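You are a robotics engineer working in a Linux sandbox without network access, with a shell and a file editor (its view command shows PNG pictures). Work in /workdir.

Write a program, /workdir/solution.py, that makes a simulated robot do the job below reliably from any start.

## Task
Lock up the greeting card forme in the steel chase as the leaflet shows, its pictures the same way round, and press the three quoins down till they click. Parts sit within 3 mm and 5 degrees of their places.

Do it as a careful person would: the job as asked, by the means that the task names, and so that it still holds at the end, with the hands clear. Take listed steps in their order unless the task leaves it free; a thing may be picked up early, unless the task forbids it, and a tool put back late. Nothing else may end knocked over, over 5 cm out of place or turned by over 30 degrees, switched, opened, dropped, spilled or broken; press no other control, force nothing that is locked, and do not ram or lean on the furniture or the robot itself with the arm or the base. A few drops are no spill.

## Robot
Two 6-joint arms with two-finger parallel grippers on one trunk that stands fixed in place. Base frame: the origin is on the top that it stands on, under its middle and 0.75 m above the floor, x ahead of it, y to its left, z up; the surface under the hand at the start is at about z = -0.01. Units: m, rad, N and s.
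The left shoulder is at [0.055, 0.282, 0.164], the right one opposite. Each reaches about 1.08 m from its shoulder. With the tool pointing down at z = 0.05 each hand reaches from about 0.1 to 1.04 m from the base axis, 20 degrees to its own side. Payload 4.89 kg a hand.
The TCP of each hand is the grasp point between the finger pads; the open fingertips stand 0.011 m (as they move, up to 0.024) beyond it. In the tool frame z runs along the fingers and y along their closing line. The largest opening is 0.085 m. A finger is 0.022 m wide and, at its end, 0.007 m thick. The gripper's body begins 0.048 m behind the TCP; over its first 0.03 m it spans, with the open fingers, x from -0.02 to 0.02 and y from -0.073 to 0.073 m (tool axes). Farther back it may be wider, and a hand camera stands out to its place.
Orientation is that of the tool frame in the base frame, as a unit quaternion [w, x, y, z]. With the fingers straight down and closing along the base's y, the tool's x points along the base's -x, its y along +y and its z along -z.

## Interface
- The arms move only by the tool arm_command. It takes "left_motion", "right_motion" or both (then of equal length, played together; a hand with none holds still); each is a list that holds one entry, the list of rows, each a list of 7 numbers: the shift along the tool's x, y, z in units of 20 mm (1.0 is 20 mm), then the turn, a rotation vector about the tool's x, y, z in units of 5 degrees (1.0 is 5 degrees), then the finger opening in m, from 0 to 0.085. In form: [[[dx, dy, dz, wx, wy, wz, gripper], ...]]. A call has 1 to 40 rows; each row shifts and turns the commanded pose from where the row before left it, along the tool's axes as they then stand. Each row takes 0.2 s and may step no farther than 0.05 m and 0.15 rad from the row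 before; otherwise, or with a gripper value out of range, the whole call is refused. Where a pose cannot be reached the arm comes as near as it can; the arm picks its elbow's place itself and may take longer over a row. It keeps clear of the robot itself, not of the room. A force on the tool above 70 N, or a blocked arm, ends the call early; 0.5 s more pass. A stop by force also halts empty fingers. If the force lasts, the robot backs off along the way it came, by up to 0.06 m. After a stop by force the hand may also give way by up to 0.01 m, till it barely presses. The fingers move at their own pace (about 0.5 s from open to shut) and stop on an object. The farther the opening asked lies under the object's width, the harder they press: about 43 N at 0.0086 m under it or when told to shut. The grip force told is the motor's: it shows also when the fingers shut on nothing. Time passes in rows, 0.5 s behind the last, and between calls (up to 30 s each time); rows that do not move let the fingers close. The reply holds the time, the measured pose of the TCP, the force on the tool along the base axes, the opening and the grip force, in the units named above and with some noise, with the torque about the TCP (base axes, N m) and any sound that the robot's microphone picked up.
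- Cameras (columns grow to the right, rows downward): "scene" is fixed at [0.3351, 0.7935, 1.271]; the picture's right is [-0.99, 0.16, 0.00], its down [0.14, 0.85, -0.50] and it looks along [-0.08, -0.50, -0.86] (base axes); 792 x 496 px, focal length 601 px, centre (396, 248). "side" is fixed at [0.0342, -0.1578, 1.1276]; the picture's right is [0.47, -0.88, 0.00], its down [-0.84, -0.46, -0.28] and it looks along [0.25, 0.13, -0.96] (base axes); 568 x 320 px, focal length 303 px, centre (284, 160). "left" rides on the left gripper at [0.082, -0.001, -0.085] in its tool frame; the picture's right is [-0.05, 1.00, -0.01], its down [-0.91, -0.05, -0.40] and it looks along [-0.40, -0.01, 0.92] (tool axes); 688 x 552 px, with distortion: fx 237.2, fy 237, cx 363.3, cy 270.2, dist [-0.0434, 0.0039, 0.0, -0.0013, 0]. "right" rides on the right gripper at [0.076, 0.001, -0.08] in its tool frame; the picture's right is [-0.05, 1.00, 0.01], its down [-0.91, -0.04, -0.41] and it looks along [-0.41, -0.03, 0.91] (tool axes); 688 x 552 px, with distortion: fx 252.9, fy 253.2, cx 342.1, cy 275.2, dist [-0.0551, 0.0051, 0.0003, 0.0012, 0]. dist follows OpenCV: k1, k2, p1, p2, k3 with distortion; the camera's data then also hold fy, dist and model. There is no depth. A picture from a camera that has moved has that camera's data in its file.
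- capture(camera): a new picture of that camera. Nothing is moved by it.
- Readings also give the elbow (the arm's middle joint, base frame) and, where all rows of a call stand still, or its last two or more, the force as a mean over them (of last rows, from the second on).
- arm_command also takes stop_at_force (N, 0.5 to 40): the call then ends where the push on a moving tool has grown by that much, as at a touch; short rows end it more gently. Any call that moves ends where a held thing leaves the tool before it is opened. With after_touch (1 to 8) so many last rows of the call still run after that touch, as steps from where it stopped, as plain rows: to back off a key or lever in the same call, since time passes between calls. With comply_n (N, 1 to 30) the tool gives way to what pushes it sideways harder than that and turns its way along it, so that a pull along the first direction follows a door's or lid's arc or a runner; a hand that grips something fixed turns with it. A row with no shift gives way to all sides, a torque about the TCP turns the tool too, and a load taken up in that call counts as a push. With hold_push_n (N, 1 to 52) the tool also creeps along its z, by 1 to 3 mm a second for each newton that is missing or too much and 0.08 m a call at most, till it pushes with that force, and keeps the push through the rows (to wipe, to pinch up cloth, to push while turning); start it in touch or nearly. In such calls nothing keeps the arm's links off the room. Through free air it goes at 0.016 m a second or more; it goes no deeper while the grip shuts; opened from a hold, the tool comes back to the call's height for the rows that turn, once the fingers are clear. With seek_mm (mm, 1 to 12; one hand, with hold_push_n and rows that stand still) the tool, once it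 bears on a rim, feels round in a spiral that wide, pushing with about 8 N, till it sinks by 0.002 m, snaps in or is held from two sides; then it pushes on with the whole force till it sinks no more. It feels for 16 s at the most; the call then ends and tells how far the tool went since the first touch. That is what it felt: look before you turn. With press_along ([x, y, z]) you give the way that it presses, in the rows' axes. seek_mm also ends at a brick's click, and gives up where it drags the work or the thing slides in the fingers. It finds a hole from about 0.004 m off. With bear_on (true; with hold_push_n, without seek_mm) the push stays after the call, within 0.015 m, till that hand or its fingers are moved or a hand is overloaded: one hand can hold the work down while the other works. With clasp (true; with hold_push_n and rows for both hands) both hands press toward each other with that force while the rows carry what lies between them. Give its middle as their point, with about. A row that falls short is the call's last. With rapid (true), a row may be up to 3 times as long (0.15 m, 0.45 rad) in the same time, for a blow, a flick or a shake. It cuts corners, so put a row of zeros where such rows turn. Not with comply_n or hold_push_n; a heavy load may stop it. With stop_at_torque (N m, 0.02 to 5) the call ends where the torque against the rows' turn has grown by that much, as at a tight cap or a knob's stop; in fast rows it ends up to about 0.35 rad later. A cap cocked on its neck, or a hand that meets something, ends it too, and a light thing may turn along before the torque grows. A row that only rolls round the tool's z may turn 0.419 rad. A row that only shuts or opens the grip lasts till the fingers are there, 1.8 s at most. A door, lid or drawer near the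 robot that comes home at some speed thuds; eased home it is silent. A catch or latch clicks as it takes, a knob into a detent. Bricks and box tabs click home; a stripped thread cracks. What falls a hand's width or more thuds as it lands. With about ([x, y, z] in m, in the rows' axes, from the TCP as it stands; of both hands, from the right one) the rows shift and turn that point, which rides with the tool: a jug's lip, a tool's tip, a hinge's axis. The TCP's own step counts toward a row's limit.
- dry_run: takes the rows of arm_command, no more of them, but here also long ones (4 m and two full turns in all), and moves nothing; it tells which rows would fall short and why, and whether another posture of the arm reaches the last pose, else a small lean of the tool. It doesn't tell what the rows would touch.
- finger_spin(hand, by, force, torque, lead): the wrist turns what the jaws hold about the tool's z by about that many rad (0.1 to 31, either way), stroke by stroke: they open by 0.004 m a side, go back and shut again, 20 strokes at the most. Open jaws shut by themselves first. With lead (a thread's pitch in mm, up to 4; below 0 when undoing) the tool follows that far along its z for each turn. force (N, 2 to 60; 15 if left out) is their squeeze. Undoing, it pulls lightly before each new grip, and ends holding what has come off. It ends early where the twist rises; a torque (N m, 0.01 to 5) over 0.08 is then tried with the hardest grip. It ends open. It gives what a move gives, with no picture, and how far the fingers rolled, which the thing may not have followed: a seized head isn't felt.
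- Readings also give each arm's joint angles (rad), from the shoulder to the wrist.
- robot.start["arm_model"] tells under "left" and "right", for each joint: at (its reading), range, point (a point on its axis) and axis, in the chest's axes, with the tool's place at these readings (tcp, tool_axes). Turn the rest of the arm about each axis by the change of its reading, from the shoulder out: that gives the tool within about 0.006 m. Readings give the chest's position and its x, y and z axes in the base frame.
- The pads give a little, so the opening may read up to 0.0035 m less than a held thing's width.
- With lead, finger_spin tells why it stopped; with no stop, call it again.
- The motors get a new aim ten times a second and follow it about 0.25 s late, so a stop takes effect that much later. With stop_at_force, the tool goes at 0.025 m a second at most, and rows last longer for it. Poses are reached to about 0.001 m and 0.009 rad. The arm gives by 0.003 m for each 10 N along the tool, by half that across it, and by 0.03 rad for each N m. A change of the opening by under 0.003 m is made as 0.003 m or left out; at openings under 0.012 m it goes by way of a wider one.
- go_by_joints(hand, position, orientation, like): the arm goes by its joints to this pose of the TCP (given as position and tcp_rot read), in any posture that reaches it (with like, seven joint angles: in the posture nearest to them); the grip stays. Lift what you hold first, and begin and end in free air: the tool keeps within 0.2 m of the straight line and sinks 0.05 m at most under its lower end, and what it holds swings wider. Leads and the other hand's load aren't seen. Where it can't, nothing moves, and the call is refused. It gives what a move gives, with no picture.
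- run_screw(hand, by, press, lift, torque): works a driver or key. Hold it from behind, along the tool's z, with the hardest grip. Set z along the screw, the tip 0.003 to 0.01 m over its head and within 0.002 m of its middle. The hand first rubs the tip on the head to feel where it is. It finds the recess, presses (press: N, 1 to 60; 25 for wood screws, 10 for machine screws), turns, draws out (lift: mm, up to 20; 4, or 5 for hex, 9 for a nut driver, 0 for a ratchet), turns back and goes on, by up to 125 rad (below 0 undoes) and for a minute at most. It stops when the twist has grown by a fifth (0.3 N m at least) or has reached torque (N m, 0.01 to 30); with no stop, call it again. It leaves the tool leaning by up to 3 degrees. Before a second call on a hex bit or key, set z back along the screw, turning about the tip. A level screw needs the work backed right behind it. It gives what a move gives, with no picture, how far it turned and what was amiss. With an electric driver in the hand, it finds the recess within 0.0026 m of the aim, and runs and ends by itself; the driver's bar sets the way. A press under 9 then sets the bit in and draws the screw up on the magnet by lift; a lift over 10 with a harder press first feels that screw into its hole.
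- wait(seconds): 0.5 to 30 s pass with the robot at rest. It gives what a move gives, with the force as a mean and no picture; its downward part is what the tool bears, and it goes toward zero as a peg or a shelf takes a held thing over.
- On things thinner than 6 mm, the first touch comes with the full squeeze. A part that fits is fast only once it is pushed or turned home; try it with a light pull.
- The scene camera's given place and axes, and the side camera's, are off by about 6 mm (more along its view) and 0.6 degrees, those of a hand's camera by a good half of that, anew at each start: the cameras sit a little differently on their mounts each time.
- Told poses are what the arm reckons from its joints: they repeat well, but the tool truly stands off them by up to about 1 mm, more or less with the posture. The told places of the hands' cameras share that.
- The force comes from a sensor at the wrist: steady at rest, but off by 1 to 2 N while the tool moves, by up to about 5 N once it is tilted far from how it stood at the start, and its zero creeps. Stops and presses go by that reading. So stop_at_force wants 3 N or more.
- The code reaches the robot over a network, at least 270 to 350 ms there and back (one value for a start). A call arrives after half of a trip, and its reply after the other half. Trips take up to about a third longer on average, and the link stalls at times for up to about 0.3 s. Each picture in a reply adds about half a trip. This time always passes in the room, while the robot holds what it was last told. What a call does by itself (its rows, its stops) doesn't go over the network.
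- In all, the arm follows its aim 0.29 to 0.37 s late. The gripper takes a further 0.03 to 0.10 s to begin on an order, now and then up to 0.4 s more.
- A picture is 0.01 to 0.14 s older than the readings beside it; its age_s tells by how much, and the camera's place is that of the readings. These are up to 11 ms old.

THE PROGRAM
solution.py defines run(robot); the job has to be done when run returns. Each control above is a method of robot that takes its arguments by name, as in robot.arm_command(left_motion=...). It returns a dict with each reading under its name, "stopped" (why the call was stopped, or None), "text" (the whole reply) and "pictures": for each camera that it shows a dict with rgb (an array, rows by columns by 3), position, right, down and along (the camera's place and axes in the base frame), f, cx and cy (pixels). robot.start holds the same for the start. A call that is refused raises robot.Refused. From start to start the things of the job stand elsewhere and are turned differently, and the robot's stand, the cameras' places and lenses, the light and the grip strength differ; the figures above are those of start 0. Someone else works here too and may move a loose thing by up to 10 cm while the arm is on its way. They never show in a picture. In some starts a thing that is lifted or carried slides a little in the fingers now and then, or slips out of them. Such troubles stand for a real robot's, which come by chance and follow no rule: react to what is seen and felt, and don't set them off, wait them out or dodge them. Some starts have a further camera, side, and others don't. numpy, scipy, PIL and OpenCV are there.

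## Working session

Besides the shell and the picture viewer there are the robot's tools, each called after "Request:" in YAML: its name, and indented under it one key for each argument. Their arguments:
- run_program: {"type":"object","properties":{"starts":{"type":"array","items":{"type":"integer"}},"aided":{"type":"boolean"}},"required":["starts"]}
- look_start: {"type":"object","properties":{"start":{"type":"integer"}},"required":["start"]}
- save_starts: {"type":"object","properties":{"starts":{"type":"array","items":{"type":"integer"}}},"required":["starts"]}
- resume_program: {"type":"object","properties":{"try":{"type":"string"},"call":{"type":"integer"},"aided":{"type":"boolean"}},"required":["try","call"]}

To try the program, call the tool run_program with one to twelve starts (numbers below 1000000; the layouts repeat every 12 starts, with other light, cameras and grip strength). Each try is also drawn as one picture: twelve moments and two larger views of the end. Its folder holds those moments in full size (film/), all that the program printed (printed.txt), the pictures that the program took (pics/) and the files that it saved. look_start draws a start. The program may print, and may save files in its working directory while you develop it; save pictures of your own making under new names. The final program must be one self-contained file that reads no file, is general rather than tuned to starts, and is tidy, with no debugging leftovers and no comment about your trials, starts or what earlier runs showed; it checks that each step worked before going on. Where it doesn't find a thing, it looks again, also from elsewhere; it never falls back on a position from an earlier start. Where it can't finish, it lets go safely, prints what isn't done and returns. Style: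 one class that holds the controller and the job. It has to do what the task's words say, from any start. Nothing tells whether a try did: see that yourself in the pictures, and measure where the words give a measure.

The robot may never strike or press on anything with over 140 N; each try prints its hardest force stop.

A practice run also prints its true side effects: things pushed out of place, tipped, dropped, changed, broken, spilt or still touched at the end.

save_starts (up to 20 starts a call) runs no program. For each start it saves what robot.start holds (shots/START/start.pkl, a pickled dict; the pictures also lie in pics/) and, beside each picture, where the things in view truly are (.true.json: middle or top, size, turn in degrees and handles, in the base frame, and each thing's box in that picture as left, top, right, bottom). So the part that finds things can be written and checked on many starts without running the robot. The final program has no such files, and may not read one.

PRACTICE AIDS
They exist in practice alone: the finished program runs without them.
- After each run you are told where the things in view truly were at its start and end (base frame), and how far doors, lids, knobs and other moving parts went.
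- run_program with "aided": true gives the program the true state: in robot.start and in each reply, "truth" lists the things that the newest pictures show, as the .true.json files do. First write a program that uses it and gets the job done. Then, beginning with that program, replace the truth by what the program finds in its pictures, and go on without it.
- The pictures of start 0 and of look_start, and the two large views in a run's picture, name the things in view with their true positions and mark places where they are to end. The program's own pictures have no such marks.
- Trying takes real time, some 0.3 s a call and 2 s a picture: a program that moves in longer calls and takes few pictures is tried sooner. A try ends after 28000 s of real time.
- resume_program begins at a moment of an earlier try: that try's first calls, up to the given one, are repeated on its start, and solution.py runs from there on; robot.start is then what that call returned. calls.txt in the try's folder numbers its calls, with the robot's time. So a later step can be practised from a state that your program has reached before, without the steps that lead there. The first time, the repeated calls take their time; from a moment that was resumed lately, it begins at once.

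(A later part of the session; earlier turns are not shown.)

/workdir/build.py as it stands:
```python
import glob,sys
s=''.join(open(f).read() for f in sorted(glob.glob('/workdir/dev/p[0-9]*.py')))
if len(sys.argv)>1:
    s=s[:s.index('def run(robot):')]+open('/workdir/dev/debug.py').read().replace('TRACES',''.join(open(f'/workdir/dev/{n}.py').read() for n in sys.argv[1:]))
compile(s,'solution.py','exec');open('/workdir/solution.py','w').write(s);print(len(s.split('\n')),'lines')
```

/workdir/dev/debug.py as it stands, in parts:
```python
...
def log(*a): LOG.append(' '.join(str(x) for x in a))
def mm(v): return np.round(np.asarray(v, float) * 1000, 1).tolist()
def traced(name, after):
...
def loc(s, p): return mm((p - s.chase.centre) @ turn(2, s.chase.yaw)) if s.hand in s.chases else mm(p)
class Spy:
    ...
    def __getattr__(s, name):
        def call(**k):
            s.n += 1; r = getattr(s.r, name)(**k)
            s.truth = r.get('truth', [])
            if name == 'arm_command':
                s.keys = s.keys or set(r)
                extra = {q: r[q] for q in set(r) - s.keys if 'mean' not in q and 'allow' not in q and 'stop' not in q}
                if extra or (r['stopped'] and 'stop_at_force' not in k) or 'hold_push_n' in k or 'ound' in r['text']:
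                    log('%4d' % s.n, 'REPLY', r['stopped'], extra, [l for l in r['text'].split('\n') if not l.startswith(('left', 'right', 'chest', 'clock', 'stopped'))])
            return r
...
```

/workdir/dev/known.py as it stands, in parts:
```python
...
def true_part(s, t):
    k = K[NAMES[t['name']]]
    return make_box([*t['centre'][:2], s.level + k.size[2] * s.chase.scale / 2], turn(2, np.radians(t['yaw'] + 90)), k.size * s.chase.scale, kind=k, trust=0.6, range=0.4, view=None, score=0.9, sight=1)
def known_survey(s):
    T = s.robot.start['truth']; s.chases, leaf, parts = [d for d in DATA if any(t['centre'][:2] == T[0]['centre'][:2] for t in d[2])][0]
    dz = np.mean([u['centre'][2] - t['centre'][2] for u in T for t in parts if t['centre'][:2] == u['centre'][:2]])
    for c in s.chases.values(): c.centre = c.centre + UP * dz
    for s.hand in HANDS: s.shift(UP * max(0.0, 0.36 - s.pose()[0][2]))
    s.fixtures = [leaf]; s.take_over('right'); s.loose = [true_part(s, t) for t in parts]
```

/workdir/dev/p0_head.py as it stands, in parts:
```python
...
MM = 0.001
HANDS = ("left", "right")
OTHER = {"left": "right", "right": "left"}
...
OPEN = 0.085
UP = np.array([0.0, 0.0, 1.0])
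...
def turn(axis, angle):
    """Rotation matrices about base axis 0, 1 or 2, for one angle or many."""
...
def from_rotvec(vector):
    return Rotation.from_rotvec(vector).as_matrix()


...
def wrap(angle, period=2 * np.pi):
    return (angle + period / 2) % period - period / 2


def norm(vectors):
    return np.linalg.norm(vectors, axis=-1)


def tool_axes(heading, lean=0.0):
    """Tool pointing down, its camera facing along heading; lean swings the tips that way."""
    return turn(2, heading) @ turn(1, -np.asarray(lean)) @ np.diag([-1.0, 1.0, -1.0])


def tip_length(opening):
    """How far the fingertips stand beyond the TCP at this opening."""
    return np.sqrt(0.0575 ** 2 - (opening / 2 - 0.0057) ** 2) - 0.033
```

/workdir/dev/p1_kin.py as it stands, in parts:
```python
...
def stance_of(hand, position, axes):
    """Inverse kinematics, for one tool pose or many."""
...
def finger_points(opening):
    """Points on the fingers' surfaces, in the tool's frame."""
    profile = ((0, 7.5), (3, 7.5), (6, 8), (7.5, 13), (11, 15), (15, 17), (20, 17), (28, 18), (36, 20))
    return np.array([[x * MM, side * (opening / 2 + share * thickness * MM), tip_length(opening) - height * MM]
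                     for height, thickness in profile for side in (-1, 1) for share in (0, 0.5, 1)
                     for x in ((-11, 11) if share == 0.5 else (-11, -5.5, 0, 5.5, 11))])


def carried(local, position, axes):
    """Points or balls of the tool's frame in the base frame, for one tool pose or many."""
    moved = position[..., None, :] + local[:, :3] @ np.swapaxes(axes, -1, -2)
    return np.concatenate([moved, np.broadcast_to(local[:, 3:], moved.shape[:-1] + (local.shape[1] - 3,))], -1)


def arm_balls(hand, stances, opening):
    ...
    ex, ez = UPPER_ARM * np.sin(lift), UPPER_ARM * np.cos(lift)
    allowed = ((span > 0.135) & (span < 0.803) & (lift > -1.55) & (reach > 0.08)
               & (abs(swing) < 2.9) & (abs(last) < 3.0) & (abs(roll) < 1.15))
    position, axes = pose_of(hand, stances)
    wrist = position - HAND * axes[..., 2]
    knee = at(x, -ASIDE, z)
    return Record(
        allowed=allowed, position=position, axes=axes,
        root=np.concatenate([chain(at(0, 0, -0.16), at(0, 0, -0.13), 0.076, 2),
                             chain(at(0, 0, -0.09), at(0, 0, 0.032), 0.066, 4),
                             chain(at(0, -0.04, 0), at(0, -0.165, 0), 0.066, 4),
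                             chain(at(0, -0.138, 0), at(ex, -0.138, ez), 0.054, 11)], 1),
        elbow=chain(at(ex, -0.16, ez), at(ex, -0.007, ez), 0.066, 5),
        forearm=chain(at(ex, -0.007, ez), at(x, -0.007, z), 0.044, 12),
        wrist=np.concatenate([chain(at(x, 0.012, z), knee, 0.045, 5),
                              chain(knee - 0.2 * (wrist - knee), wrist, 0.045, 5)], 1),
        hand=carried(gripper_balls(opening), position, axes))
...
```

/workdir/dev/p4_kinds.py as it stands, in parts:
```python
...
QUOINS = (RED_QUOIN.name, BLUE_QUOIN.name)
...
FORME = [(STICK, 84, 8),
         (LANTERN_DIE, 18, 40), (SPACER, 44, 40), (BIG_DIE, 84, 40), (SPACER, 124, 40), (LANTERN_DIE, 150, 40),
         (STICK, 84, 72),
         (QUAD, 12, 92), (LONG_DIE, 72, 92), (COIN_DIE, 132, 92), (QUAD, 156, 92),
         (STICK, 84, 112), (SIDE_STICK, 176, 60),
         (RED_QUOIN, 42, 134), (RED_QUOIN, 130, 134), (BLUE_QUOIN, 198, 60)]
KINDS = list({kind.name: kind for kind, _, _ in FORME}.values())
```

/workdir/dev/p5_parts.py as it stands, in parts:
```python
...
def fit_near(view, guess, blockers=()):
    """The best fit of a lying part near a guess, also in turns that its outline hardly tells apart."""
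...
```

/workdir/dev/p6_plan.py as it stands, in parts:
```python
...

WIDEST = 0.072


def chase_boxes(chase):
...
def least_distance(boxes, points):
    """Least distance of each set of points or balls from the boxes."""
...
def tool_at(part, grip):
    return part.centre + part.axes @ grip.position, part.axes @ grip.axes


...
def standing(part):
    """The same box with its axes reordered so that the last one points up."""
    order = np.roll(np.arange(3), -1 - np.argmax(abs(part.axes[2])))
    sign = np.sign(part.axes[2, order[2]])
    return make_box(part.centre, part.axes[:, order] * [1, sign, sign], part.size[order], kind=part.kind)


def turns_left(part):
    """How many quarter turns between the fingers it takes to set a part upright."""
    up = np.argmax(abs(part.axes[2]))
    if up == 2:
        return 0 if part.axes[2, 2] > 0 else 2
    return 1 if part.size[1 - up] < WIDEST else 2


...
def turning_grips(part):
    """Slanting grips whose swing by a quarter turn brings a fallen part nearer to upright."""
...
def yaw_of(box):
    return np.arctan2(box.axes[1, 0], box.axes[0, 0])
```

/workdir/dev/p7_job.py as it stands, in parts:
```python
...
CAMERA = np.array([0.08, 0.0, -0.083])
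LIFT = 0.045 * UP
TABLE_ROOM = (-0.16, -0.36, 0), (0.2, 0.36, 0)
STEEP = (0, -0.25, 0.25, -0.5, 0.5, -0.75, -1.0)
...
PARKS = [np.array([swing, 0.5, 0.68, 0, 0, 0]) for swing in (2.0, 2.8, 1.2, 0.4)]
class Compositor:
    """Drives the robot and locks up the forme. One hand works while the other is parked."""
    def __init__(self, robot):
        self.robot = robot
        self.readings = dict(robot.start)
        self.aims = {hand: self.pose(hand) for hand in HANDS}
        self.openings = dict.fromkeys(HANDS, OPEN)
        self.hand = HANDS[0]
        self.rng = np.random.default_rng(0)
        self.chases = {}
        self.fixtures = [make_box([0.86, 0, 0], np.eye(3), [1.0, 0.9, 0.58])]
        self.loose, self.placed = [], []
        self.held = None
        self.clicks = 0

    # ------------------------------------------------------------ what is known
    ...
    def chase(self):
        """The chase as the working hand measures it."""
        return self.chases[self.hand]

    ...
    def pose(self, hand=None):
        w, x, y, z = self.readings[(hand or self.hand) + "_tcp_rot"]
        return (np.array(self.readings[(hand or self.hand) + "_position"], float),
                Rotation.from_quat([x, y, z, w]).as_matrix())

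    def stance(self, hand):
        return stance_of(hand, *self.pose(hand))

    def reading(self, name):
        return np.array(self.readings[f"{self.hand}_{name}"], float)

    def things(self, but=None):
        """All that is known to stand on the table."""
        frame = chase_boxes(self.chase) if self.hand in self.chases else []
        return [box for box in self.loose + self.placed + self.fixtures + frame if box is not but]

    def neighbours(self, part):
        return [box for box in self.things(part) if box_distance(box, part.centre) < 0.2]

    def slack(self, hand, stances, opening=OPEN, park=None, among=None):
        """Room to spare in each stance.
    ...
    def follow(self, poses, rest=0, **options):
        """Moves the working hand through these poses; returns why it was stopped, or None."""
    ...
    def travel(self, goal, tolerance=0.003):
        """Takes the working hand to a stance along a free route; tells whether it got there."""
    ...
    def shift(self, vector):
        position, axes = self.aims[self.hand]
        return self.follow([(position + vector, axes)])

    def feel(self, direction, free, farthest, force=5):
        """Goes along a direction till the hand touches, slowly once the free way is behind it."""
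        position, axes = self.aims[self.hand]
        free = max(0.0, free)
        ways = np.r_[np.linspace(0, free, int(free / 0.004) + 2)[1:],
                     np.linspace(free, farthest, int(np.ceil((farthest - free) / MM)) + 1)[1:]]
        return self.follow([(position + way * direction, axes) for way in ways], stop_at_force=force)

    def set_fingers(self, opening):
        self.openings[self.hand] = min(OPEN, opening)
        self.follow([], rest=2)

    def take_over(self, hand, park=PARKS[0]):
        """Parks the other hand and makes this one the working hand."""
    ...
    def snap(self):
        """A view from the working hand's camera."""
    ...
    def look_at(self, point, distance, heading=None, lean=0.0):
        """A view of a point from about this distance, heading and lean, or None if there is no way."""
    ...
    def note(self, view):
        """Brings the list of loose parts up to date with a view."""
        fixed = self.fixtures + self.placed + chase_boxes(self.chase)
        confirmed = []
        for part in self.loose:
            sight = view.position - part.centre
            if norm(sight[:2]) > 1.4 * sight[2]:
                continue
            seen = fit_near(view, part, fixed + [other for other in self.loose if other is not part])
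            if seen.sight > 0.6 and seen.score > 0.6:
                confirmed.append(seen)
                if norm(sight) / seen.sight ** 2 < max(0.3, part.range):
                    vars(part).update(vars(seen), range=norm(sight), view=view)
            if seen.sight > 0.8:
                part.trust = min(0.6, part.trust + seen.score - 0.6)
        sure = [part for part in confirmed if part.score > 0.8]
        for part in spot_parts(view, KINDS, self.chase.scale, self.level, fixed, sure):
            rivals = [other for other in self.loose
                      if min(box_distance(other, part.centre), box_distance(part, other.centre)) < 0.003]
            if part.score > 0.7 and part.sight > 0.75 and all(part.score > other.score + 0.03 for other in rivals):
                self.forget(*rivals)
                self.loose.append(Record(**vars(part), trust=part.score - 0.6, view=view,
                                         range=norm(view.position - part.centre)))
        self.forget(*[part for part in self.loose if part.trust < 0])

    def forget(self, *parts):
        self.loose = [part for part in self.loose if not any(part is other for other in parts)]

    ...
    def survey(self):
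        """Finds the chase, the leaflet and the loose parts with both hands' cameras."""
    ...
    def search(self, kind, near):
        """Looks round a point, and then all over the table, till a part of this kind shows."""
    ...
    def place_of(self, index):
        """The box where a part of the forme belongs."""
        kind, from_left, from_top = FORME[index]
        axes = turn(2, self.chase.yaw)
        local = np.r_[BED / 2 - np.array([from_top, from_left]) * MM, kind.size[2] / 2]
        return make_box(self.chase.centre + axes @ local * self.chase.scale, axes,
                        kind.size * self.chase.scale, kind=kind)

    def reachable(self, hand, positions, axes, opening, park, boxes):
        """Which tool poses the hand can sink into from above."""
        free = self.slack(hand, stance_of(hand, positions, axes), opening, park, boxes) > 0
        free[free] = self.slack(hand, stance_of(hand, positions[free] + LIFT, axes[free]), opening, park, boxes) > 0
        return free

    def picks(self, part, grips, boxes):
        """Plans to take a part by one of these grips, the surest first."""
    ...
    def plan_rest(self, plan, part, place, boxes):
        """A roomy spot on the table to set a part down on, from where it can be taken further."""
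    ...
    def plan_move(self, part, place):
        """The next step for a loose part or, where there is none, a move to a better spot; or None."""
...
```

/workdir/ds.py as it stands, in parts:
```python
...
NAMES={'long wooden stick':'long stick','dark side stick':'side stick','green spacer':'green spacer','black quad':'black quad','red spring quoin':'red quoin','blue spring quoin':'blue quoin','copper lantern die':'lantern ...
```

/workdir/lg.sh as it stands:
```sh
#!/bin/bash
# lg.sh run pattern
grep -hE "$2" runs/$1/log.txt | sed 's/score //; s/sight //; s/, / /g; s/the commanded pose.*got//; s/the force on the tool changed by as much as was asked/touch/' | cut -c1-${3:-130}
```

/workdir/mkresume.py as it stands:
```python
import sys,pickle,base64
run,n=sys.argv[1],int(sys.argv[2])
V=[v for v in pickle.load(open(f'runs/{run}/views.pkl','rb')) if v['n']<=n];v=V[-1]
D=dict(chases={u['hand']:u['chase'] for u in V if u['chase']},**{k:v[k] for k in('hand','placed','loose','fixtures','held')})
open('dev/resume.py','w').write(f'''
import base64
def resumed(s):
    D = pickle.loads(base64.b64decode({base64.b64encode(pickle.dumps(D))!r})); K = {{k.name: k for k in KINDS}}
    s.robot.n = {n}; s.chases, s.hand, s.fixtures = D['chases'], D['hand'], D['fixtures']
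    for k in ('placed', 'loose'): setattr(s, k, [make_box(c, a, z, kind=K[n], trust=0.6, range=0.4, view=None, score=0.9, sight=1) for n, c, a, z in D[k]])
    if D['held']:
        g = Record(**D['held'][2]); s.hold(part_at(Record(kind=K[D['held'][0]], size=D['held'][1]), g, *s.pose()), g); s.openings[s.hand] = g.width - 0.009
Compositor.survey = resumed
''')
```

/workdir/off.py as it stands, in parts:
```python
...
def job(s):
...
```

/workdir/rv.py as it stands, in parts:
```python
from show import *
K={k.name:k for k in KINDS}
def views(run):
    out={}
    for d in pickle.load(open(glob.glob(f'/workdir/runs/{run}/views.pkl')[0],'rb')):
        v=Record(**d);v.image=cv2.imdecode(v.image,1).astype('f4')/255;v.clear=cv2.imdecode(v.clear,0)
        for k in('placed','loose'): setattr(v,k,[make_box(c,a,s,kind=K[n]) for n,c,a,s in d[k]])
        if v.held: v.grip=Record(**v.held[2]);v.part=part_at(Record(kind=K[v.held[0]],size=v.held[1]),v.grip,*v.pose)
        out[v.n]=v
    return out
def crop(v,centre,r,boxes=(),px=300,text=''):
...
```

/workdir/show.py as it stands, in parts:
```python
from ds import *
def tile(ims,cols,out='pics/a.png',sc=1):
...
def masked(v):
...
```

View /workdir/pics/a.png

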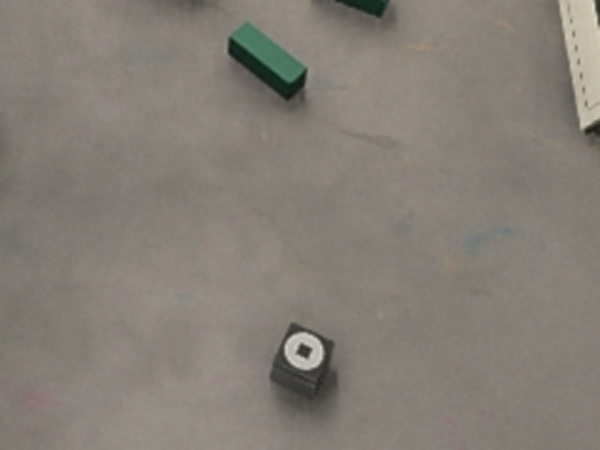

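```bash
cd /workdir && sed -i 's/at(0, 0, -0.13), 0.076, 2)/at(0, 0, -0.13), 0.062, 2)/' dev/p1_kin.py && cat > dev/p8_work.py <<'EOF'
    # ------------------------------------------------------------ handling

    def hold(self, part, grip):
        """Notes that the working hand holds a part by this grip."""
        radius = part.size.min() / 2
        spans = [np.linspace(radius - half, half - radius, int(half / radius + 0.9)) for half in part.size / 2]
        centres = (np.array(list(itertools.product(*spans))) - grip.position) @ grip.axes
        self.held = Record(part=part, grip=grip, balls=np.c_[centres, np.full(len(centres), radius)])

    def holding(self):
        if self.held and self.reading("opening") < self.held.grip.width - 6 * MM:
            self.held = None
        return self.held is not None

    def let_go(self, part, spare):
        """Opens the fingers a little and draws them up clear of the part."""
        self.set_fingers(self.reading("opening") + spare)
        self.held = None
        self.shift(rise_over(part))

    def look_closely(self, part, plan):
        """Measures a loose part from nearby; tells whether it is still there."""
        if part.fallen:
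            return self.examine(part)
        above = stance_of(self.hand, plan.position + 0.065 * UP, plan.axes)
        self.openings[self.hand] = OPEN
        for attempt in range(3):
            if attempt == 0 and self.slack(self.hand, above[None])[0] > 0 and self.travel(above):
                view = self.snap()
            else:
                view = self.look_at(part.centre, 0.17, self.rng.uniform(-np.pi, np.pi) if attempt else None)
            if view:
                self.note(view)
                if not self.is_loose(part):
                    return False
                if part.view is view:
                    return True
        self.forget(part)
        return False

    def pick(self, part, plan):
        """Grips a loose part and lifts it; tells whether it is held."""
        rise = rise_over(part)
        self.openings[self.hand] = plan.opening
        if not self.travel(stance_of(self.hand, plan.position + rise, plan.axes), MM):
            return False
        if self.feel(-UP, rise[2] - MM, rise[2], 7):
            part.fallen = True
            self.shift(rise)
            return False
        self.set_fingers(plan.grip.width - 0.009)
        excess = self.reading("opening") - plan.grip.width - np.median(self.jaw_errors)
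        if_rolled = standing(part).size[2] - plan.grip.width
        rolled = abs(if_rolled) > MM and abs(excess - if_rolled) < min(abs(excess), MM)
        if rolled or not -4.5 * MM < excess < 1.5 * MM:
            if rolled:
                part.axes = part.axes @ from_rotvec(np.pi / 2 * np.round(np.cross(plan.grip.axes[:, 1], part.axes[2])))
            part.fallen, part.gauged = True, rolled
            self.let_go(part, max(4 * MM, plan.opening - self.reading("opening")))
            return False
        self.jaw_errors.append(self.reading("opening") - plan.grip.width)
        self.forget(part)
        self.hold(part, plan.grip)
        self.follow([(plan.position + LIFT * share, plan.axes) for share in np.linspace(0, 1, 8)[1:] ** 1.5])
        return self.holding()

    def lower(self, landing):
        """Brings the held part down on a landing; returns by how much it stays above, or None."""
        position, axes = tool_at(landing, self.held.grip)
        arrived = self.travel(stance_of(self.hand, position + LIFT, axes), MM)
        if not self.holding() or not arrived:
            return None
        self.feel(-UP, LIFT[2] - (0.022 if landing.kind.name in QUOINS else 0.004), LIFT[2] + 0.006, 6)
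        return self.pose()[0][2] - position[2] if self.holding() else None

    def find_slot(self, landing):
        """Tries the held quoin a little to either side till it sinks into its slot; tells whether it did."""
        position, axes = tool_at(landing, self.held.grip)
        across = landing.axes[:, np.argmin(landing.size[:2])]
        for step in (0, 1, -1, 2, -2, 3, -3, 4, -4, 5, -5):
            if step:
                reached = self.pose()[0] + 0.004 * UP
                aside = position + 0.7 * MM * step * across + UP * (reached - position)
                self.follow([(reached, axes), (reached, axes), (aside, axes)], rest=1)
                self.feel(-UP, 0, aside[2] - position[2] + 0.002, 6)
            if 4 * MM < self.pose()[0][2] - position[2] < 13 * MM:
                self.feel(-UP, 0, self.pose()[0][2] - position[2] + 0.004, 12)
            if not self.holding() or self.pose()[0][2] - position[2] < 10 * MM:
                return self.holding()
        return False

    def set_down(self, part, plan):
        """Sets the held part down as planned, or else back; returns it as it then lies, or None if it fell."""
        short = self.lower(plan.landing)
        if short is not None and plan.into_chase and part.kind.name in QUOINS:
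            down = self.find_slot(plan.landing)
        else:
            down = short is not None and short < 8 * MM
        if self.held and not down:
            self.shift(LIFT)
            plan.into_chase, plan.landing = False, part
            if self.lower(part) is None and self.held:
                raise RuntimeError(f"there is no way to set the {part.kind.name} down")
        if not self.held:
            return None
        self.let_go(plan.landing, 4 * MM if plan.into_chase else plan.opening - plan.grip.width)
        vars(part).update(centre=plan.landing.centre, axes=plan.landing.axes, range=np.inf)
        part.fallen = part.gauged = turns_left(part) > 0
        return part

    def push(self, part, place, axis):
        """Pushes a part toward the top (axis 0) or left wall (axis 1) with one fingertip till it bears."""
        ahead, across = place.axes[:, axis], place.axes[:, 1 - axis]
        skew = abs(wrap(yaw_of(part) - yaw_of(place), np.pi / 2))
        way = max(0.0, (place.centre - part.centre) @ ahead)
        lead = 2.5 * MM + 0.012 * skew
        boxes = self.neighbours(part)
        options = []
        for side, aside, height in itertools.product((-1, 1), np.arange(-8, 9, 2) * MM, (7 * MM, 10 * MM, 12 * MM)):
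            axes = from_rotvec(0.28 * np.cross(ahead, UP)) @ tool_axes(np.arctan2(ahead[1], ahead[0]) + side * np.pi / 2)
            tip = part.centre - ahead * (place.size[axis] / 2 + lead) + across * aside + UP * (height - part.size[2] / 2)
            position = tip - axes @ [0, -np.sign(axes[:, 1] @ ahead) * OPEN / 2, tip_length(OPEN)]
            room = least_distance(boxes, carried(finger_points(OPEN), np.linspace(position, position + way * ahead, 4), axes))
            options.append((abs(aside) + height + 10 * max(0, 2 * MM - room.min()), position, axes))
        for hand in (self.hand, OTHER[self.hand]):
            last = self.stance(hand)[5]
            park = None if hand == self.hand else PARKS[0]
            for _, position, axes in sorted(options, key=lambda o: o[0] + 0.3 * MM * abs(stance_of(hand, *o[1:])[5] - last))[:6]:
                if not self.reachable(hand, position[None], axes[None], OPEN, park, self.things(part))[0]:
                    continue
                if hand != self.hand:
                    self.take_over(hand)
                self.openings[hand] = OPEN
                if not self.travel(stance_of(hand, position + 0.03 * UP, axes), MM):
                    return False
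                bears = not self.feel(-UP, 0.029, 0.03, 4) and self.feel(ahead, lead + way - 0.002, lead + way + 0.007, 8)
                moved = (self.pose()[0] - position) @ ahead - lead
                part.centre = part.centre + ahead * max(0.0, moved)
                back = self.aims[hand][0] - 2.5 * MM * ahead * (moved > -MM)
                self.follow([(back, axes), (back, axes), (back + LIFT, axes)])
                return bool(bears)
        return False

    def measure(self, part):
        """Looks down on a part in the chase and fits it anew; tells whether it was seen standing there."""
        for attempt in range(3):
            view = self.look_at(part.centre, 0.16, self.rng.uniform(-np.pi, np.pi) if attempt else None)
            seen = view and fit_near(view, part, self.neighbours(part))
            if seen and seen.score > 0.5:
                vars(part).update(vars(seen))
                return True
        return False

    def seat(self, part, index):
        """Pushes a part that lies in the chase home; tells whether it is then seen at its place."""
        for attempt in range(5):
            if not self.measure(part):
                return False
            short, skew = self.misplacement(part, index)
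            if part.kind.name in QUOINS or attempt == 4 or skew > 0.4:
                break
            if attempt and short.max() < 1.2 * MM and skew < 0.04:
                break
            for axis in np.argsort(-short):
                self.push(part, self.place_of(index), axis)
        return abs(short).max() < 2.8 * MM and skew < 0.08

    def misplacement(self, part, index):
        """How far a part stays from its place toward the top and the left, and how far it is turned."""
        place = self.place_of(index)
        return ((place.centre - part.centre) @ place.axes[:, :2],
                abs(wrap(yaw_of(part) - yaw_of(place), 2 * np.pi / part.kind.ways)))

    def press(self, quoin):
        """Presses a quoin down with the shut fingers till it clicks; tells whether it is home."""
        for force in (40, 52, 52):
            self.openings[self.hand] = 0.0
            top = self.chase.centre[2] + quoin.size[2]
            position = quoin.centre + UP * (top - quoin.centre[2] + tip_length(0) + 0.025)
            stances = stance_of(self.hand, position, tool_axes(
                self.chase.yaw + np.pi / 2 * np.argmax(quoin.size) + np.array([0, np.pi])))
            if not self.travel(stances[np.argmax(self.slack(self.hand, stances, 0.0, among=[]))], MM):
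                self.take_over(OTHER[self.hand])
                continue
            clicks = self.clicks
            if self.feel(-UP, 0.012, 0.032, 4) and self.pose()[0][2] - tip_length(0) < top + 0.012:
                self.follow([], rest=15, hold_push_n=force)
                quoin.clicked |= self.clicks > clicks
            self.aims[self.hand] = self.pose()
            self.shift(LIFT)
            if quoin.clicked:
                break
        return quoin.clicked

    # ------------------------------------------------------------ the whole job

    def bring(self, index):
        """Puts the next part of the forme in its place."""
        kind = FORME[index][0]
        for _ in range(20):
            self.search(kind, self.pose()[0])
            parts = sorted((part for part in self.loose if part.kind is kind), key=lambda part: -part.trust)
            for part in parts:
                plan = self.plan_move(part, self.place_of(index))
                if plan:
                    break
            else:
                raise RuntimeError(f"no {kind.name} can be " + ("gripped" if parts else "found"))
            self.take_over(plan.hand, plan.park)
            if not self.look_closely(part, plan):
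                self.search(kind, part.centre)
                continue
            plan = self.plan_move(part, self.place_of(index))
            if not plan or plan.hand != self.hand:
                continue
            self.take_over(plan.hand, plan.park)
            clicks = self.clicks
            if not self.pick(part, plan) or not self.set_down(part, plan):
                continue
            part.clicked = self.clicks > clicks
            if plan.into_chase and self.seat(part, index):
                self.placed.append(part)
                return
            part.fallen |= plan.into_chase
            part.trust = 1.0
            self.loose.append(part)
        raise RuntimeError(f"the {kind.name} could not be placed")

    def work(self):
        self.survey()
        for index in range(len(self.placed), len(FORME)):
            self.bring(index)
        for quoin in self.placed[-3:]:
            self.press(quoin)
        self.take_over(OTHER[self.hand])


def run(robot):
    Compositor(robot).work()
EOF
python - <<'EOF'
s=open('/workdir/dev/p7_job.py').read()
s=s.replace("        self.clicks = 0\n","        self.jaw_errors = [0.0]\n        self.clicks = 0\n")
s=s.replace("LIFT = 0.045 * UP\n","")
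s=s.replace("    def forget(self, *parts):","    def is_loose(self, part):\n        return any(part is other for other in self.loose)\n\n    def forget(self, *parts):")
s=s.replace("trust=part.score - 0.6, view=view,","trust=part.score - 0.6, view=view, fallen=False, gauged=False,")
s=s.replace("            if norm(sight[:2]) > 1.4 * sight[2]:","            if part.fallen or norm(sight[:2]) > 1.4 * sight[2]:")
s=s.replace("all(part.score > other.score + 0.03 for other in rivals)","all(\n                    part.score > other.score + 0.03 and not other.fallen for other in rivals)")
open('/workdir/dev/p7_job.py','w').write(s)
s=open('/workdir/dev/p6_plan.py').read()
s=s.replace("WIDEST = 0.072\n","WIDEST = 0.072\nLIFT = 0.045 * UP\n")
s=s.replace("def turns_left(","def rise_over(part):\n    \"\"\"The way up from a grip till the fingers are well clear of the part.\"\"\"\n    return LIFT + UP * max(0.0, standing(part).size[2] / 2 - 0.012)\n\n\ndef turns_left(")
open('/workdir/dev/p6_plan.py','w').write(s)
EOF
sed -i 's/score=0.9, sight=1)/score=0.9, sight=1, fallen=False, gauged=False, clicked=False)/' dev/known.py mkresume.py
cat > dev/traces.py <<'EOF'
traced('snap', keep)
traced('calibrate', lambda s, r: '%s yaw %.2f scale %.4f score %.2f n %d' % (mm(s.chase.centre), np.degrees(s.chase.yaw), s.chase.scale, s.chase.score, len(r)))
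traced('survey', lambda s, r: str([(p.kind.name, mm(p.centre[:2]), round(float(p.trust), 2)) for p in s.loose if p.trust < .5]) + ' n=%d fixtures %d' % (len(s.loose), len(s.fixtures)))
traced('travel', lambda s, r, *a: '' if r else 'FAILED %s got %s' % (np.round(a[0], 2), np.round(s.stance(s.hand), 2)))
traced('look_at', lambda s, r, *a: '' if r else 'FAILED %s' % mm(a[0]))
traced('look_closely', lambda s, r, p, plan: '%s %s %s score %.2f cost %.1f' % (p.kind.name, r, mm(p.centre), p.score, plan.cost))
traced('plan_move', lambda s, r, p, place: 'NONE %s' % p.kind.name if not r else '' if r.into_chase else 'REST %s turns %d swing %.1f to %s' % (p.kind.name, turns_left(p), r.grip.swing, mm(r.landing.centre)))
traced('pick', lambda s, r, p, plan: '%s open-width %s rolled %s' % (r, mm(s.reading('opening') - plan.grip.width), p.gauged))
traced('lower', lambda s, r, l: 'LOST' if r is None else 'short %s' % mm(r))
traced('find_slot', lambda s, r, l: '%s %s' % (r, s.held and mm((s.pose()[0] - tool_at(l, s.held.grip)[0]) @ turn(2, s.chase.yaw))))
traced('push', lambda s, r, p, place, axis: '%d %s %s' % (axis, r, mm((p.centre - place.centre) @ place.axes)[:2]))
traced('measure', lambda s, r, p: '%s score %.2f sight %.2f at %s yaw %.1f' % (r, p.score, p.sight, loc(s, p.centre)[:2], np.degrees(wrap(yaw_of(p) - s.chase.yaw, 2 * np.pi / p.kind.ways))))
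traced('seat', lambda s, r, p, i: '%d %s %s' % (i, r, mm(-s.misplacement(p, i)[0])))
traced('press', lambda s, r, p: str(r))
EOF
cat > dev/tip.py <<'EOF'
def work(s):
    known_survey(s); s.rng = np.random.default_rng(int(s.robot.start['left_position'][0] * 1e4)); CASES = []
    old = turns_left
    def shoot(part, tag):
        first = len(VIEWS); h = s.rng.uniform(-3, 3); T = []
        s.look_at(part.centre + np.r_[s.rng.normal(size=2) * 0.04, 0], 0.25, h + 1, 0.2)
        for k, lean in enumerate((0.3, -0.25, -0.25, -0.25)):
            if s.look_at(part.centre, 0.17, h + k * 2.1, lean): T += s.robot.truth
        T = [t for t in T if NAMES.get(t['name']) == part.kind.name]
        t = min(T, key=lambda t: norm(t['centre'] - part.centre))
        CASES.append(dict(kind=part.kind.name, tag=tag, centre=part.centre, axes=part.axes, size=part.size, views=[v['n'] for v in VIEWS[first:]], truth=t))
        log('CASE', part.kind.name, tag, 'up', part.axes[2].round(), 'tilt', t['tilt'], 'off', mm(t['centre'] - part.centre), t['foot_top_z'])
        pickle.dump(CASES, open('cases.pkl', 'wb'))
        return norm(t['centre'] - part.centre) < 0.005
    def drop(part):
        s.look_at(s.pose()[0] * [1, 1, 0], 0.3); T = [t for t in s.robot.truth if NAMES.get(t['name']) == part.kind.name and all(norm(t['centre'] - o.centre) > 0.008 for o in s.loose)]
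        if T:
            part = true_part(s, T[0]); part.fallen = True; s.loose.append(part); shoot(part, 'fell')
    def move(part, plan):
        s.take_over(plan.hand, plan.park)
        if s.pick(part, plan) and s.set_down(part, plan):
            s.loose.append(part); return shoot(part, 'set')
        if not s.is_loose(part): drop(part)
    for i in s.rng.permutation(len(KINDS)):
        kind = KINDS[i]; index = [f[0] is kind for f in FORME].index(True); place = s.place_of(index)
        part = min((p for p in s.loose if p.kind is kind), key=lambda p: abs(p.centre[0] - 0.35))
        plan = s.plan_move(part, place); s.take_over(plan.hand, plan.park)
        if not s.look_closely(part, plan): continue
        for step in range(2):
            globals()['turns_left'] = lambda p: 1 if p is part else 0 if p.axes[2, 2] < 0.5 else 2
            grips = turning_grips(part); globals()['turns_left'] = old
            for g in grips: g.cost = s.rng.uniform(0, 1) - 30 * g.width
            boxes = s.things(part)
            for plan in itertools.islice(s.picks(part, grips, boxes), 3):
                plan.into_chase, plan.landing = False, s.plan_rest(plan, part, place, boxes)
                if plan.landing: break
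            else:
                log('no turn for', kind.name, step); break
            if not move(part, plan): break
Compositor.work = work
EOF
python build.py traces known tip; export OMP_NUM_THREADS=1; python -c "
from off import *
print(job(2))"
```

```text
1650 lines
2:  1l3.9 3l3.0 7l7.7 REST[0.34 0.35 0.  ] 11r4.8 12r4.2 13r3.0 t=15
```

Request:
run_program:
  starts: [3,16]
  aided: true

```text
start 3: the program ran to its end; ended at 1053 s after 338 calls; force stops 1, the hardest at 70 N; side effects: none; picture: runs/014_start3/film.png
truly, at the start (base frame, m): long wooden stick middle [0.406, 0.143, 0.002], turned -111.0 degrees; copper lantern die middle [0.22, -0.321, 0.005], turned -1.0 degrees; green spacer middle [0.45, 0.046, 0.003], turned 22.0 degrees; big brass die middle [-0.001, -0.229, 0.005], turned 74.0 degrees; green spacer middle [0.328, 0.026, 0.003], turned -61.0 degrees; copper lantern die middle [0.363, -0.292, 0.005], turned 130.0 degrees; long wooden stick middle [0.172, 0.288, 0.002], turned -158.0 degrees; black quad middle [0.329, -0.402, 0.003], turned 130.0 degrees; long brass die middle [0.263, -0.489, 0.005], turned 103.0 degrees; small coin die middle [0.448, -0.508, 0.005], turned -50.0 degrees; black quad middle [0.312, 0.36, 0.003], turned -145.0 degrees; long wooden stick middle [0.432, 0.321, 0.002], turned 111.0 degrees; dark side stick middle [0.154, -0.017, 0.002], turned -44.0 degrees; red spring quoin middle [0.154, -0.494, 0.003], turned -158.0 degrees; red spring quoin middle [0.2, 0.178, 0.003], turned 87.0 degrees; blue spring quoin middle [0.139, -0.168, 0.003], turned -27.0 degrees
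truly, at the end (base frame, m): long wooden stick middle [0.348, 0.197, 0.002], turned -73.0 degrees; copper lantern die middle [0.22, -0.321, 0.005], turned -1.0 degrees; green spacer middle [0.45, 0.046, 0.003], turned 22.0 degrees; big brass die middle [0.437, -0.222, 0.005], turned -27.0 degrees; green spacer middle [0.337, 0.051, 0.017], turned 34.0 degrees; copper lantern die middle [0.412, -0.322, 0.005], turned 52.0 degrees; long wooden stick middle [0.172, 0.288, 0.002], turned -158.0 degrees; black quad middle [0.338, -0.396, 0.006], turned -3.0 degrees; long brass die middle [0.216, -0.576, 0.005], turned 104.0 degrees; small coin die middle [0.347, -0.475, 0.006], turned -77.0 degrees; black quad middle [0.312, 0.36, 0.003], turned -145.0 degrees; long wooden stick middle [0.432, 0.321, 0.002], turned 111.0 degrees; dark side stick middle [0.295, 0.145, 0.002], turned 0.0 degrees; red spring quoin middle [0.154, -0.494, 0.003], turned -158.0 degrees; red spring quoin middle [0.211, 0.166, 0.003], turned -163.0 degrees; blue spring quoin middle [0.418, -0.417, 0.013], turned -92.0 degrees
solution.py:59: RuntimeWarning: invalid value encountered in sqrt
  return np.sqrt(0.0575 ** 2 - (opening / 2 - 0.0057) ** 2) - 0.033
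calls 338 pictures 91 cpu 34 clock 1052.5

start 16: the program ran to its end; ended at 954 s after 322 calls; force stops 0; side effects: none; picture: runs/014_start16/film.png
truly, at the start (base frame, m): long wooden stick middle [0.307, 0.357, 0.007], turned 108.0 degrees; copper lantern die middle [0.334, -0.328, 0.01], turned -111.0 degrees; green spacer middle [0.473, 0.12, 0.008], turned -55.0 degrees; big brass die middle [0.371, -0.086, 0.01], turned 42.0 degrees; green spacer middle [0.397, 0.258, 0.008], turned -23.0 degrees; copper lantern die middle [0.267, -0.203, 0.01], turned 74.0 degrees; long wooden stick middle [0.407, 0.568, 0.007], turned -15.0 degrees; black quad middle [0.491, 0.416, 0.008], turned -36.0 degrees; long brass die middle [0.467, 0.066, 0.01], turned -168.0 degrees; small coin die middle [0.037, -0.112, 0.01], turned -129.0 degrees; black quad middle [0.305, -0.068, 0.008], turned 87.0 degrees; long wooden stick middle [0.093, 0.239, 0.007], turned 77.0 degrees; dark side stick middle [0.251, -0.116, 0.007], turned 80.0 degrees; red spring quoin middle [0.552, 0.199, 0.008], turned 86.0 degrees; red spring quoin middle [0.376, -0.198, 0.008], turned 170.0 degrees; blue spring quoin middle [0.187, 0.189, 0.008], turned 7.0 degrees
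truly, at the end (base frame, m): 
st recent call last):
  File "solution.py", line 1646, in run
    try: job.work()
         ~~~~~~~~^^
  File "solution.py", line 1641, in work
    if not move(part, plan): break
           ~~~~^^^^^^^^^^^^
  File "solution.py", line 1624, in move
    s.loose.append(part); return shoot(part, 'set')
                                 ~~~~~^^^^^^^^^^^^^
  File "solution.py", line 1612, in shoot
    t = min(T, key=lambda t: norm(t['centre'] - part.centre))
ValueError: min() iterable argument is empty

calls 322 pictures 89 cpu 31 clock 953.6
```

```bash
cd /workdir && for r in 014_start3 014_start16; do ./lg.sh $r 'CASE|REPLY|FAIL|False open|LOST|no turn|lower' 150 | sed 's/CASE //'; echo; done
```

```text
   7 REPLY None {'right hand out of reach approached as far as the arm can': "row 11 (row 11: the arm would meet the robot's body; short by 0.003 m an
  11 r lower short 1.3 
coin die set up [0. 1. 0.] tilt 90 off [-0.9 4.9 1.3] [-0.006 0.017]
  34 l lower short 2.0 
side stick set up [ 1. -0.  0.] tilt 90 off [0.8 -1.3 1.2] [-0.006 0.109]
  52 l lower short 2.2 
side stick set up [ 0. -0. -1.] tilt 180 off [0.5 -1.1 0.3] [-0.006 0.011]
  72 l lower short 0.0 
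red quoin set up [0. 1. 0.] tilt 90 off [-0.3 0.1 0.5] [-0.006 0.042]
  90 l lower short 0.6 
red quoin set up [ 0.  0. -1.] tilt 180 off [1.3 -0.5 0.3] [-0.006 0.013]
 110 l lower short 1.5 
blue quoin set up [-0. -1.  0.] tilt 90 off [0.2 -0.5 0.3] [-0.006 0.021]
 131 r lower short 0.2 
blue quoin set up [ 1.  0. -0.] tilt 90 off [-0.6 -0.9 0.3] [-0.006 0.033]
 152 r lower short 0.6 
black quad set up [-1.  0.  0.] tilt 90 off [-0.1 -0.9 1.3] [-0.006 0.017]
 170 r lower short 2.2 
black quad set up [-0.  1.  0.] tilt 90 off [-1.0 -1.2 1.3] [-0.006 0.017]
 190 r lower short -0.5 
lantern die set up [-0. -1.  0.] tilt 90 off [1.0 -1.3 0.5] [-0.006 0.028]
 208 r lower short 2.2 
lantern die set up [ 0. -0. -1.] tilt 180 off [0.8 0.6 0.5] [-0.006 0.017]
 228 r lower short 1.4 
long stick set up [ 0.  1. -0.] tilt 90 off [0.6 -1.7 1.2] [-0.006 0.155]
 246 r pick False open-width 20.4 rolled False 
 260 l lower short 1.2 
big die set up [-1.  0.  0.] tilt 90 off [0.6 0.4 0.6] [-0.006 0.04]
 273 REPLY stopped in row 21 (left hand): the force on the tool passed its limit at 70 N (the readings are from after the stop); the commanded pose is
 273 l travel FAILED [2.   0.5  0.68 0.   0.   0.  ] got [-0.04  0.65  0.73 -0.23 -0.06  0.83] 
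 279 r lower short 1.6 
big die set up [ 0.  0. -1.] tilt 180 off [-0.5 -0.6 0.3] [-0.006 0.017]
 304 REPLY stopped in row 13 (right hand): the arm was blocked (forearm on something outside); the commanded pose is now the measured one {'the right 
 304 r lower short 21.2 
 305 REPLY None {'hardest press of base trunk or arm so far': '72 N'} ['hardest press of base trunk or arm so far: 72 N' 'stops so far: 2 the hardest 
 306 REPLY None {'hardest press of base trunk or arm so far': '72 N'} ['hardest press of base trunk or arm so far: 72 N' 'stops so far: 2 the hardest 
 307 REPLY stopped in row 21 (right hand): touch;  {'hardest press of base trunk or arm so far': '72 N'} ['hardest press of base trunk or arm so far: 
 307 r lower short -0.3 
 308 REPLY None {'hardest press of base trunk or arm so far': '72 N'} ['hardest press of base trunk or arm so far: 72 N' 'stops so far: 2 the hardest 
 309 REPLY None {'hardest press of base trunk or arm so far': '72 N'} ['hardest press of base trunk or arm so far: 72 N' 'stops so far: 2 the hardest 
 310 REPLY None {'hardest press of base trunk or arm so far': '72 N'} ['hardest press of base trunk or arm so far: 72 N' 'stops so far: 2 the hardest 
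 312 REPLY None {'hardest press of base trunk or arm so far': '72 N'} ['hardest press of base trunk or arm so far: 72 N' 'stops so far: 2 the hardest 
 314 REPLY None {'hardest press of base trunk or arm so far': '72 N'} ['hardest press of base trunk or arm so far: 72 N' 'stops so far: 2 the hardest 
 316 REPLY None {'hardest press of base trunk or arm so far': '72 N'} ['hardest press of base trunk or arm so far: 72 N' 'stops so far: 2 the hardest 
 318 REPLY None {'hardest press of base trunk or arm so far': '72 N'} ['hardest press of base trunk or arm so far: 72 N' 'stops so far: 2 the hardest 
green spacer set up [0. 0. 1.] tilt 0 off [-0.3 1.0 0.5] [-0.006 0.012]
 320 REPLY None {'hardest press of base trunk or arm so far': '72 N'} ['hardest press of base trunk or arm so far: 72 N' 'stops so far: 2 the hardest 
 321 REPLY None {'hardest press of base trunk or arm so far': '72 N'} ['hardest press of base trunk or arm so far: 72 N' 'stops so far: 2 the hardest 
 322 REPLY None {'hardest press of base trunk or arm so far': '72 N'} ['hardest press of base trunk or arm so far: 72 N' 'stops so far: 2 the hardest 
 323 REPLY None {'hardest press of base trunk or arm so far': '72 N'} ['hardest press of base trunk or arm so far: 72 N' 'stops so far: 2 the hardest 
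 324 REPLY None {'hardest press of base trunk or arm so far': '72 N'} ['hardest press of base trunk or arm so far: 72 N' 'stops so far: 2 the hardest 
 325 REPLY None {'hardest press of base trunk or arm so far': '72 N'} ['hardest press of base trunk or arm so far: 72 N' 'stops so far: 2 the hardest 
 326 REPLY stopped in row 19 (right hand): touch;  {'hardest press of base trunk or arm so far': '72 N'} ['hardest press of base trunk or arm so far: 
 326 r lower short 0.6 
 327 REPLY None {'hardest press of base trunk or arm so far': '72 N'} ['hardest press of base trunk or arm so far: 72 N' 'stops so far: 2 the hardest 
 328 REPLY None {'hardest press of base trunk or arm so far': '72 N'} ['hardest press of base trunk or arm so far: 72 N' 'stops so far: 2 the hardest 
 329 REPLY None {'hardest press of base trunk or arm so far': '72 N'} ['hardest press of base trunk or arm so far: 72 N' 'stops so far: 2 the hardest 
 331 REPLY None {'hardest press of base trunk or arm so far': '72 N'} ['hardest press of base trunk or arm so far: 72 N' 'stops so far: 2 the hardest 
 333 REPLY None {'hardest press of base trunk or arm so far': '72 N'} ['hardest press of base trunk or arm so far: 72 N' 'stops so far: 2 the hardest 
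 335 REPLY None {'hardest press of base trunk or arm so far': '72 N'} ['hardest press of base trunk or arm so far: 72 N' 'stops so far: 2 the hardest 
 337 REPLY None {'hardest press of base trunk or arm so far': '72 N'} ['hardest press of base trunk or arm so far: 72 N' 'stops so far: 2 the hardest 
green spacer set up [ 1. -0.  0.] tilt 90 off [1.6 -0.2 0.8] [-0.006 0.04]

  13 l lower short -2.3 
coin die set up [ 1. -0.  0.] tilt 90 off [-0.4 -0.3 0.7] [-0.002 0.022]
  31 l lower short 0.9 
coin die set up [ 0. -0. -1.] tilt 180 off [1.2 -1.4 0.8] [-0.002 0.021]
  54 l lower short 5.7 
big die set up [ 1. -0.  0.] tilt 90 off [-0.1 1.3 0.7] [-0.002 0.046]
  72 l lower short -0.6 
big die set up [ 0. -0. -1.] tilt 180 off [-0.8 0.7 0.8] [-0.002 0.021]
  92 l lower short 5.9 
side stick set up [-1. -0.  0.] tilt 90 off [0.2 -0.7 0.9] [-0.002 0.117]
 110 l lower short 0.3 
side stick set up [-0. -1. -0.] tilt 90 off [-0.7 -0.5 0.6] [-0.002 0.014]
 130 l lower short 6.7 
blue quoin set up [-0. -1. -0.] tilt 90 off [-0.1 0.5 0.7] [-0.002 0.025]
 149 l lower short 0.3 
blue quoin set up [-1. -0.  0.] tilt 90 off [0.8 0.3 0.5] [-0.002 0.038]
 171 l lower short -1.3 
lantern die set up [0. 1. 0.] tilt 90 off [0.8 2.0 0.6] [-0.002 0.034]
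 189 l lower short 1.5 
lantern die set up [1. 0. 0.] tilt 90 off [0.8 -0.6 0.7] [-0.002 0.046]
 210 l lower short 5.5 
long die set up [-0. -1.  0.] tilt 90 off [0.3 0.4 0.9] [-0.002 0.093]
 230 l lower short -0.6 
long die set up [-1. -0. -0.] tilt 90 off [0.1 -0.9 0.6] [-0.002 0.022]
 250 l lower short 6.7 
red quoin set up [-1. -0.  0.] tilt 90 off [0.2 0.7 0.7] [-0.002 0.025]
 268 l lower short 1.0 
red quoin set up [-0.  1.  0.] tilt 90 off [0.6 -0.5 0.5] [-0.002 0.048]
 290 l lower short 5.2 
green spacer set up [-0. -1.  0.] tilt 90 off [-0.3 0.1 0.6] [-0.002 0.014]
 310 l lower short 0.9 
```

```bash
cd /workdir && sed -i "s/if 'mean' not in q and 'allow' not in q and 'stop' not in q}/if not any(w in q for w in ('mean', 'allow', 'stop', 'hardest'))}/; s/if not l.startswith(('left', 'right', 'chest', 'clock', 'stopped'))/if not l.startswith(('left', 'right', 'chest', 'clock', 'stop', 'hardest', 'heard'))/" dev/debug.py; tail -n 14 runs/014_start16/calls.txt | cut -c1-110; grep -E '^ 30[34] ' runs/014_start3/log.txt | cut -c1-420; python - <<'EOF'
from rv import *
V=views('014_start16');ks=sorted(V)[-6:]
tile([V[k].image[:440] for k in ks[1:4]],3,sc=0.45)
EOF
```

```text
309 918.9 s arm_command
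310 923.3 s arm_command
311 925.0 s arm_command
312 926.2 s arm_command
313 933.0 s arm_command
314 933.3 s capture
315 936.2 s arm_command
316 936.5 s capture
317 941.0 s arm_command
318 941.3 s capture
319 948.8 s arm_command
320 949.1 s capture
321 953.6 s arm_command
322 953.9 s capture
 304 REPLY stopped in row 13 (right hand): the arm was blocked (forearm on something outside); the commanded pose is now the measured one {'the right forearm leant on something, up to 73 N': '', 'hardest press of base, trunk or arm so far': '72 N'} ['the right forearm leant on something, up to 73 N', 'hardest press of base, trunk or arm so far: 72 N', 'stops so far: 2, the hardest at 70 N']
 304 r lower short 21.2 
```

View /workdir/pics/a.png

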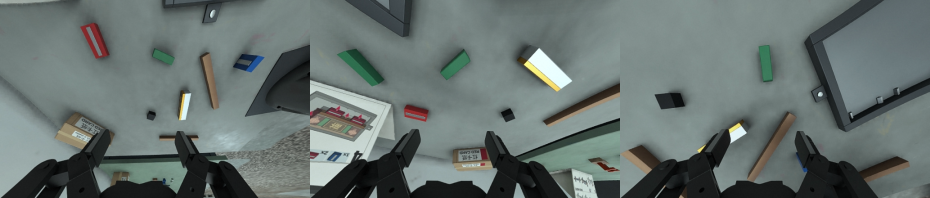

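```bash
cd /workdir && sed -i 's/return np.sqrt(0.0575 \*\* 2 - (opening \/ 2 - 0.0057) \*\* 2) - 0.033/return np.sqrt(0.0575 ** 2 - (min(opening, OPEN) \/ 2 - 0.0057) ** 2) - 0.033/' dev/p0_head.py && cat > dev/peek.py <<'EOF'
def work(s):
    for h in HANDS: print(h, s.stance(h).round(3), mm(s.pose(h)[0]), s.readings[h + '_joint angles'], s.readings[h + '_elbow'])
    p = s.robot.capture(camera='scene')['pictures']['scene']; cv2.imwrite('peek.png', p['rgb'][..., ::-1])
Compositor.work = work
EOF
python build.py peek
```

```text
1588 lines
```

Request:
resume_program:
  try: "014_start3"
  call: 304

```text
start 3: the program ran to its end; ended at 945 s after 1 calls; force stops 1, the hardest at 70 N; side effects: fo spacer1 is still touched; picture: runs/015_start3/film.png
truly, at the start (base frame, m): long wooden stick middle [0.406, 0.143, 0.002], turned -111.0 degrees; copper lantern die middle [0.22, -0.321, 0.005], turned -1.0 degrees; green spacer middle [0.45, 0.046, 0.003], turned 22.0 degrees; big brass die middle [-0.001, -0.229, 0.005], turned 74.0 degrees; green spacer middle [0.328, 0.026, 0.003], turned -61.0 degrees; copper lantern die middle [0.363, -0.292, 0.005], turned 130.0 degrees; long wooden stick middle [0.172, 0.288, 0.002], turned -158.0 degrees; black quad middle [0.329, -0.402, 0.003], turned 130.0 degrees; long brass die middle [0.263, -0.489, 0.005], turned 103.0 degrees; small coin die middle [0.448, -0.508, 0.005], turned -50.0 degrees; black quad middle [0.312, 0.36, 0.003], turned -145.0 degrees; long wooden stick middle [0.432, 0.321, 0.002], turned 111.0 degrees; dark side stick middle [0.154, -0.017, 0.002], turned -44.0 degrees; red spring quoin middle [0.154, -0.494, 0.003], turned -158.0 degrees; red spring quoin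 middle [0.2, 0.178, 0.003], turned 87.0 degrees; blue spring quoin middle [0.139, -0.168, 0.003], turned -27.0 degrees
truly, at the end (base frame, m): long wooden stick middle [0.348, 0.197, 0.002], turned -73.0 degrees; copper lantern die middle [0.22, -0.321, 0.005], turned -1.0 degrees; green spacer middle [0.45, 0.046, 0.003], turned 22.0 degrees; big brass die middle [0.437, -0.222, 0.005], turned -27.0 degrees; green spacer middle [0.441, -0.113, 0.021], turned -139.0 degrees; copper lantern die middle [0.412, -0.322, 0.005], turned 52.0 degrees; long wooden stick middle [0.172, 0.288, 0.002], turned -158.0 degrees; black quad middle [0.338, -0.396, 0.006], turned -3.0 degrees; long brass die middle [0.216, -0.576, 0.005], turned 104.0 degrees; small coin die middle [0.347, -0.475, 0.006], turned -77.0 degrees; black quad middle [0.312, 0.36, 0.003], turned -145.0 degrees; long wooden stick middle [0.432, 0.321, 0.002], turned 111.0 degrees; dark side stick middle [0.295, 0.145, 0.002], turned 0.0 degrees; red spring quoin middle [0.154, -0.494, 0.003], turned -158.0 degrees; red spring quoin middle [0.211, 0.166, 0.003], turned -163.0 degrees; blue spring quoin middle [0.418, -0.417, 0.013], turned -92.0 degrees
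left [ 1.997  0.501  0.68   0.002  0.003 -0.002] [-25.7, 930.5, 437.7] [-1.998, 0.045, 0.0, 1.29, 1.333, 1.574, -0.002] [0.058, 0.4411, 0.589]
right [-0.727  0.333  0.168 -0.837  0.645 -2.637] [424.1, -111.8, 38.7] [0.728, 0.712, 0.0, 2.459, 4.007, 2.217, -2.637] [0.2629, -0.2301, 0.4859]
calls 1 pictures 0 cpu 0 clock 944.3
```

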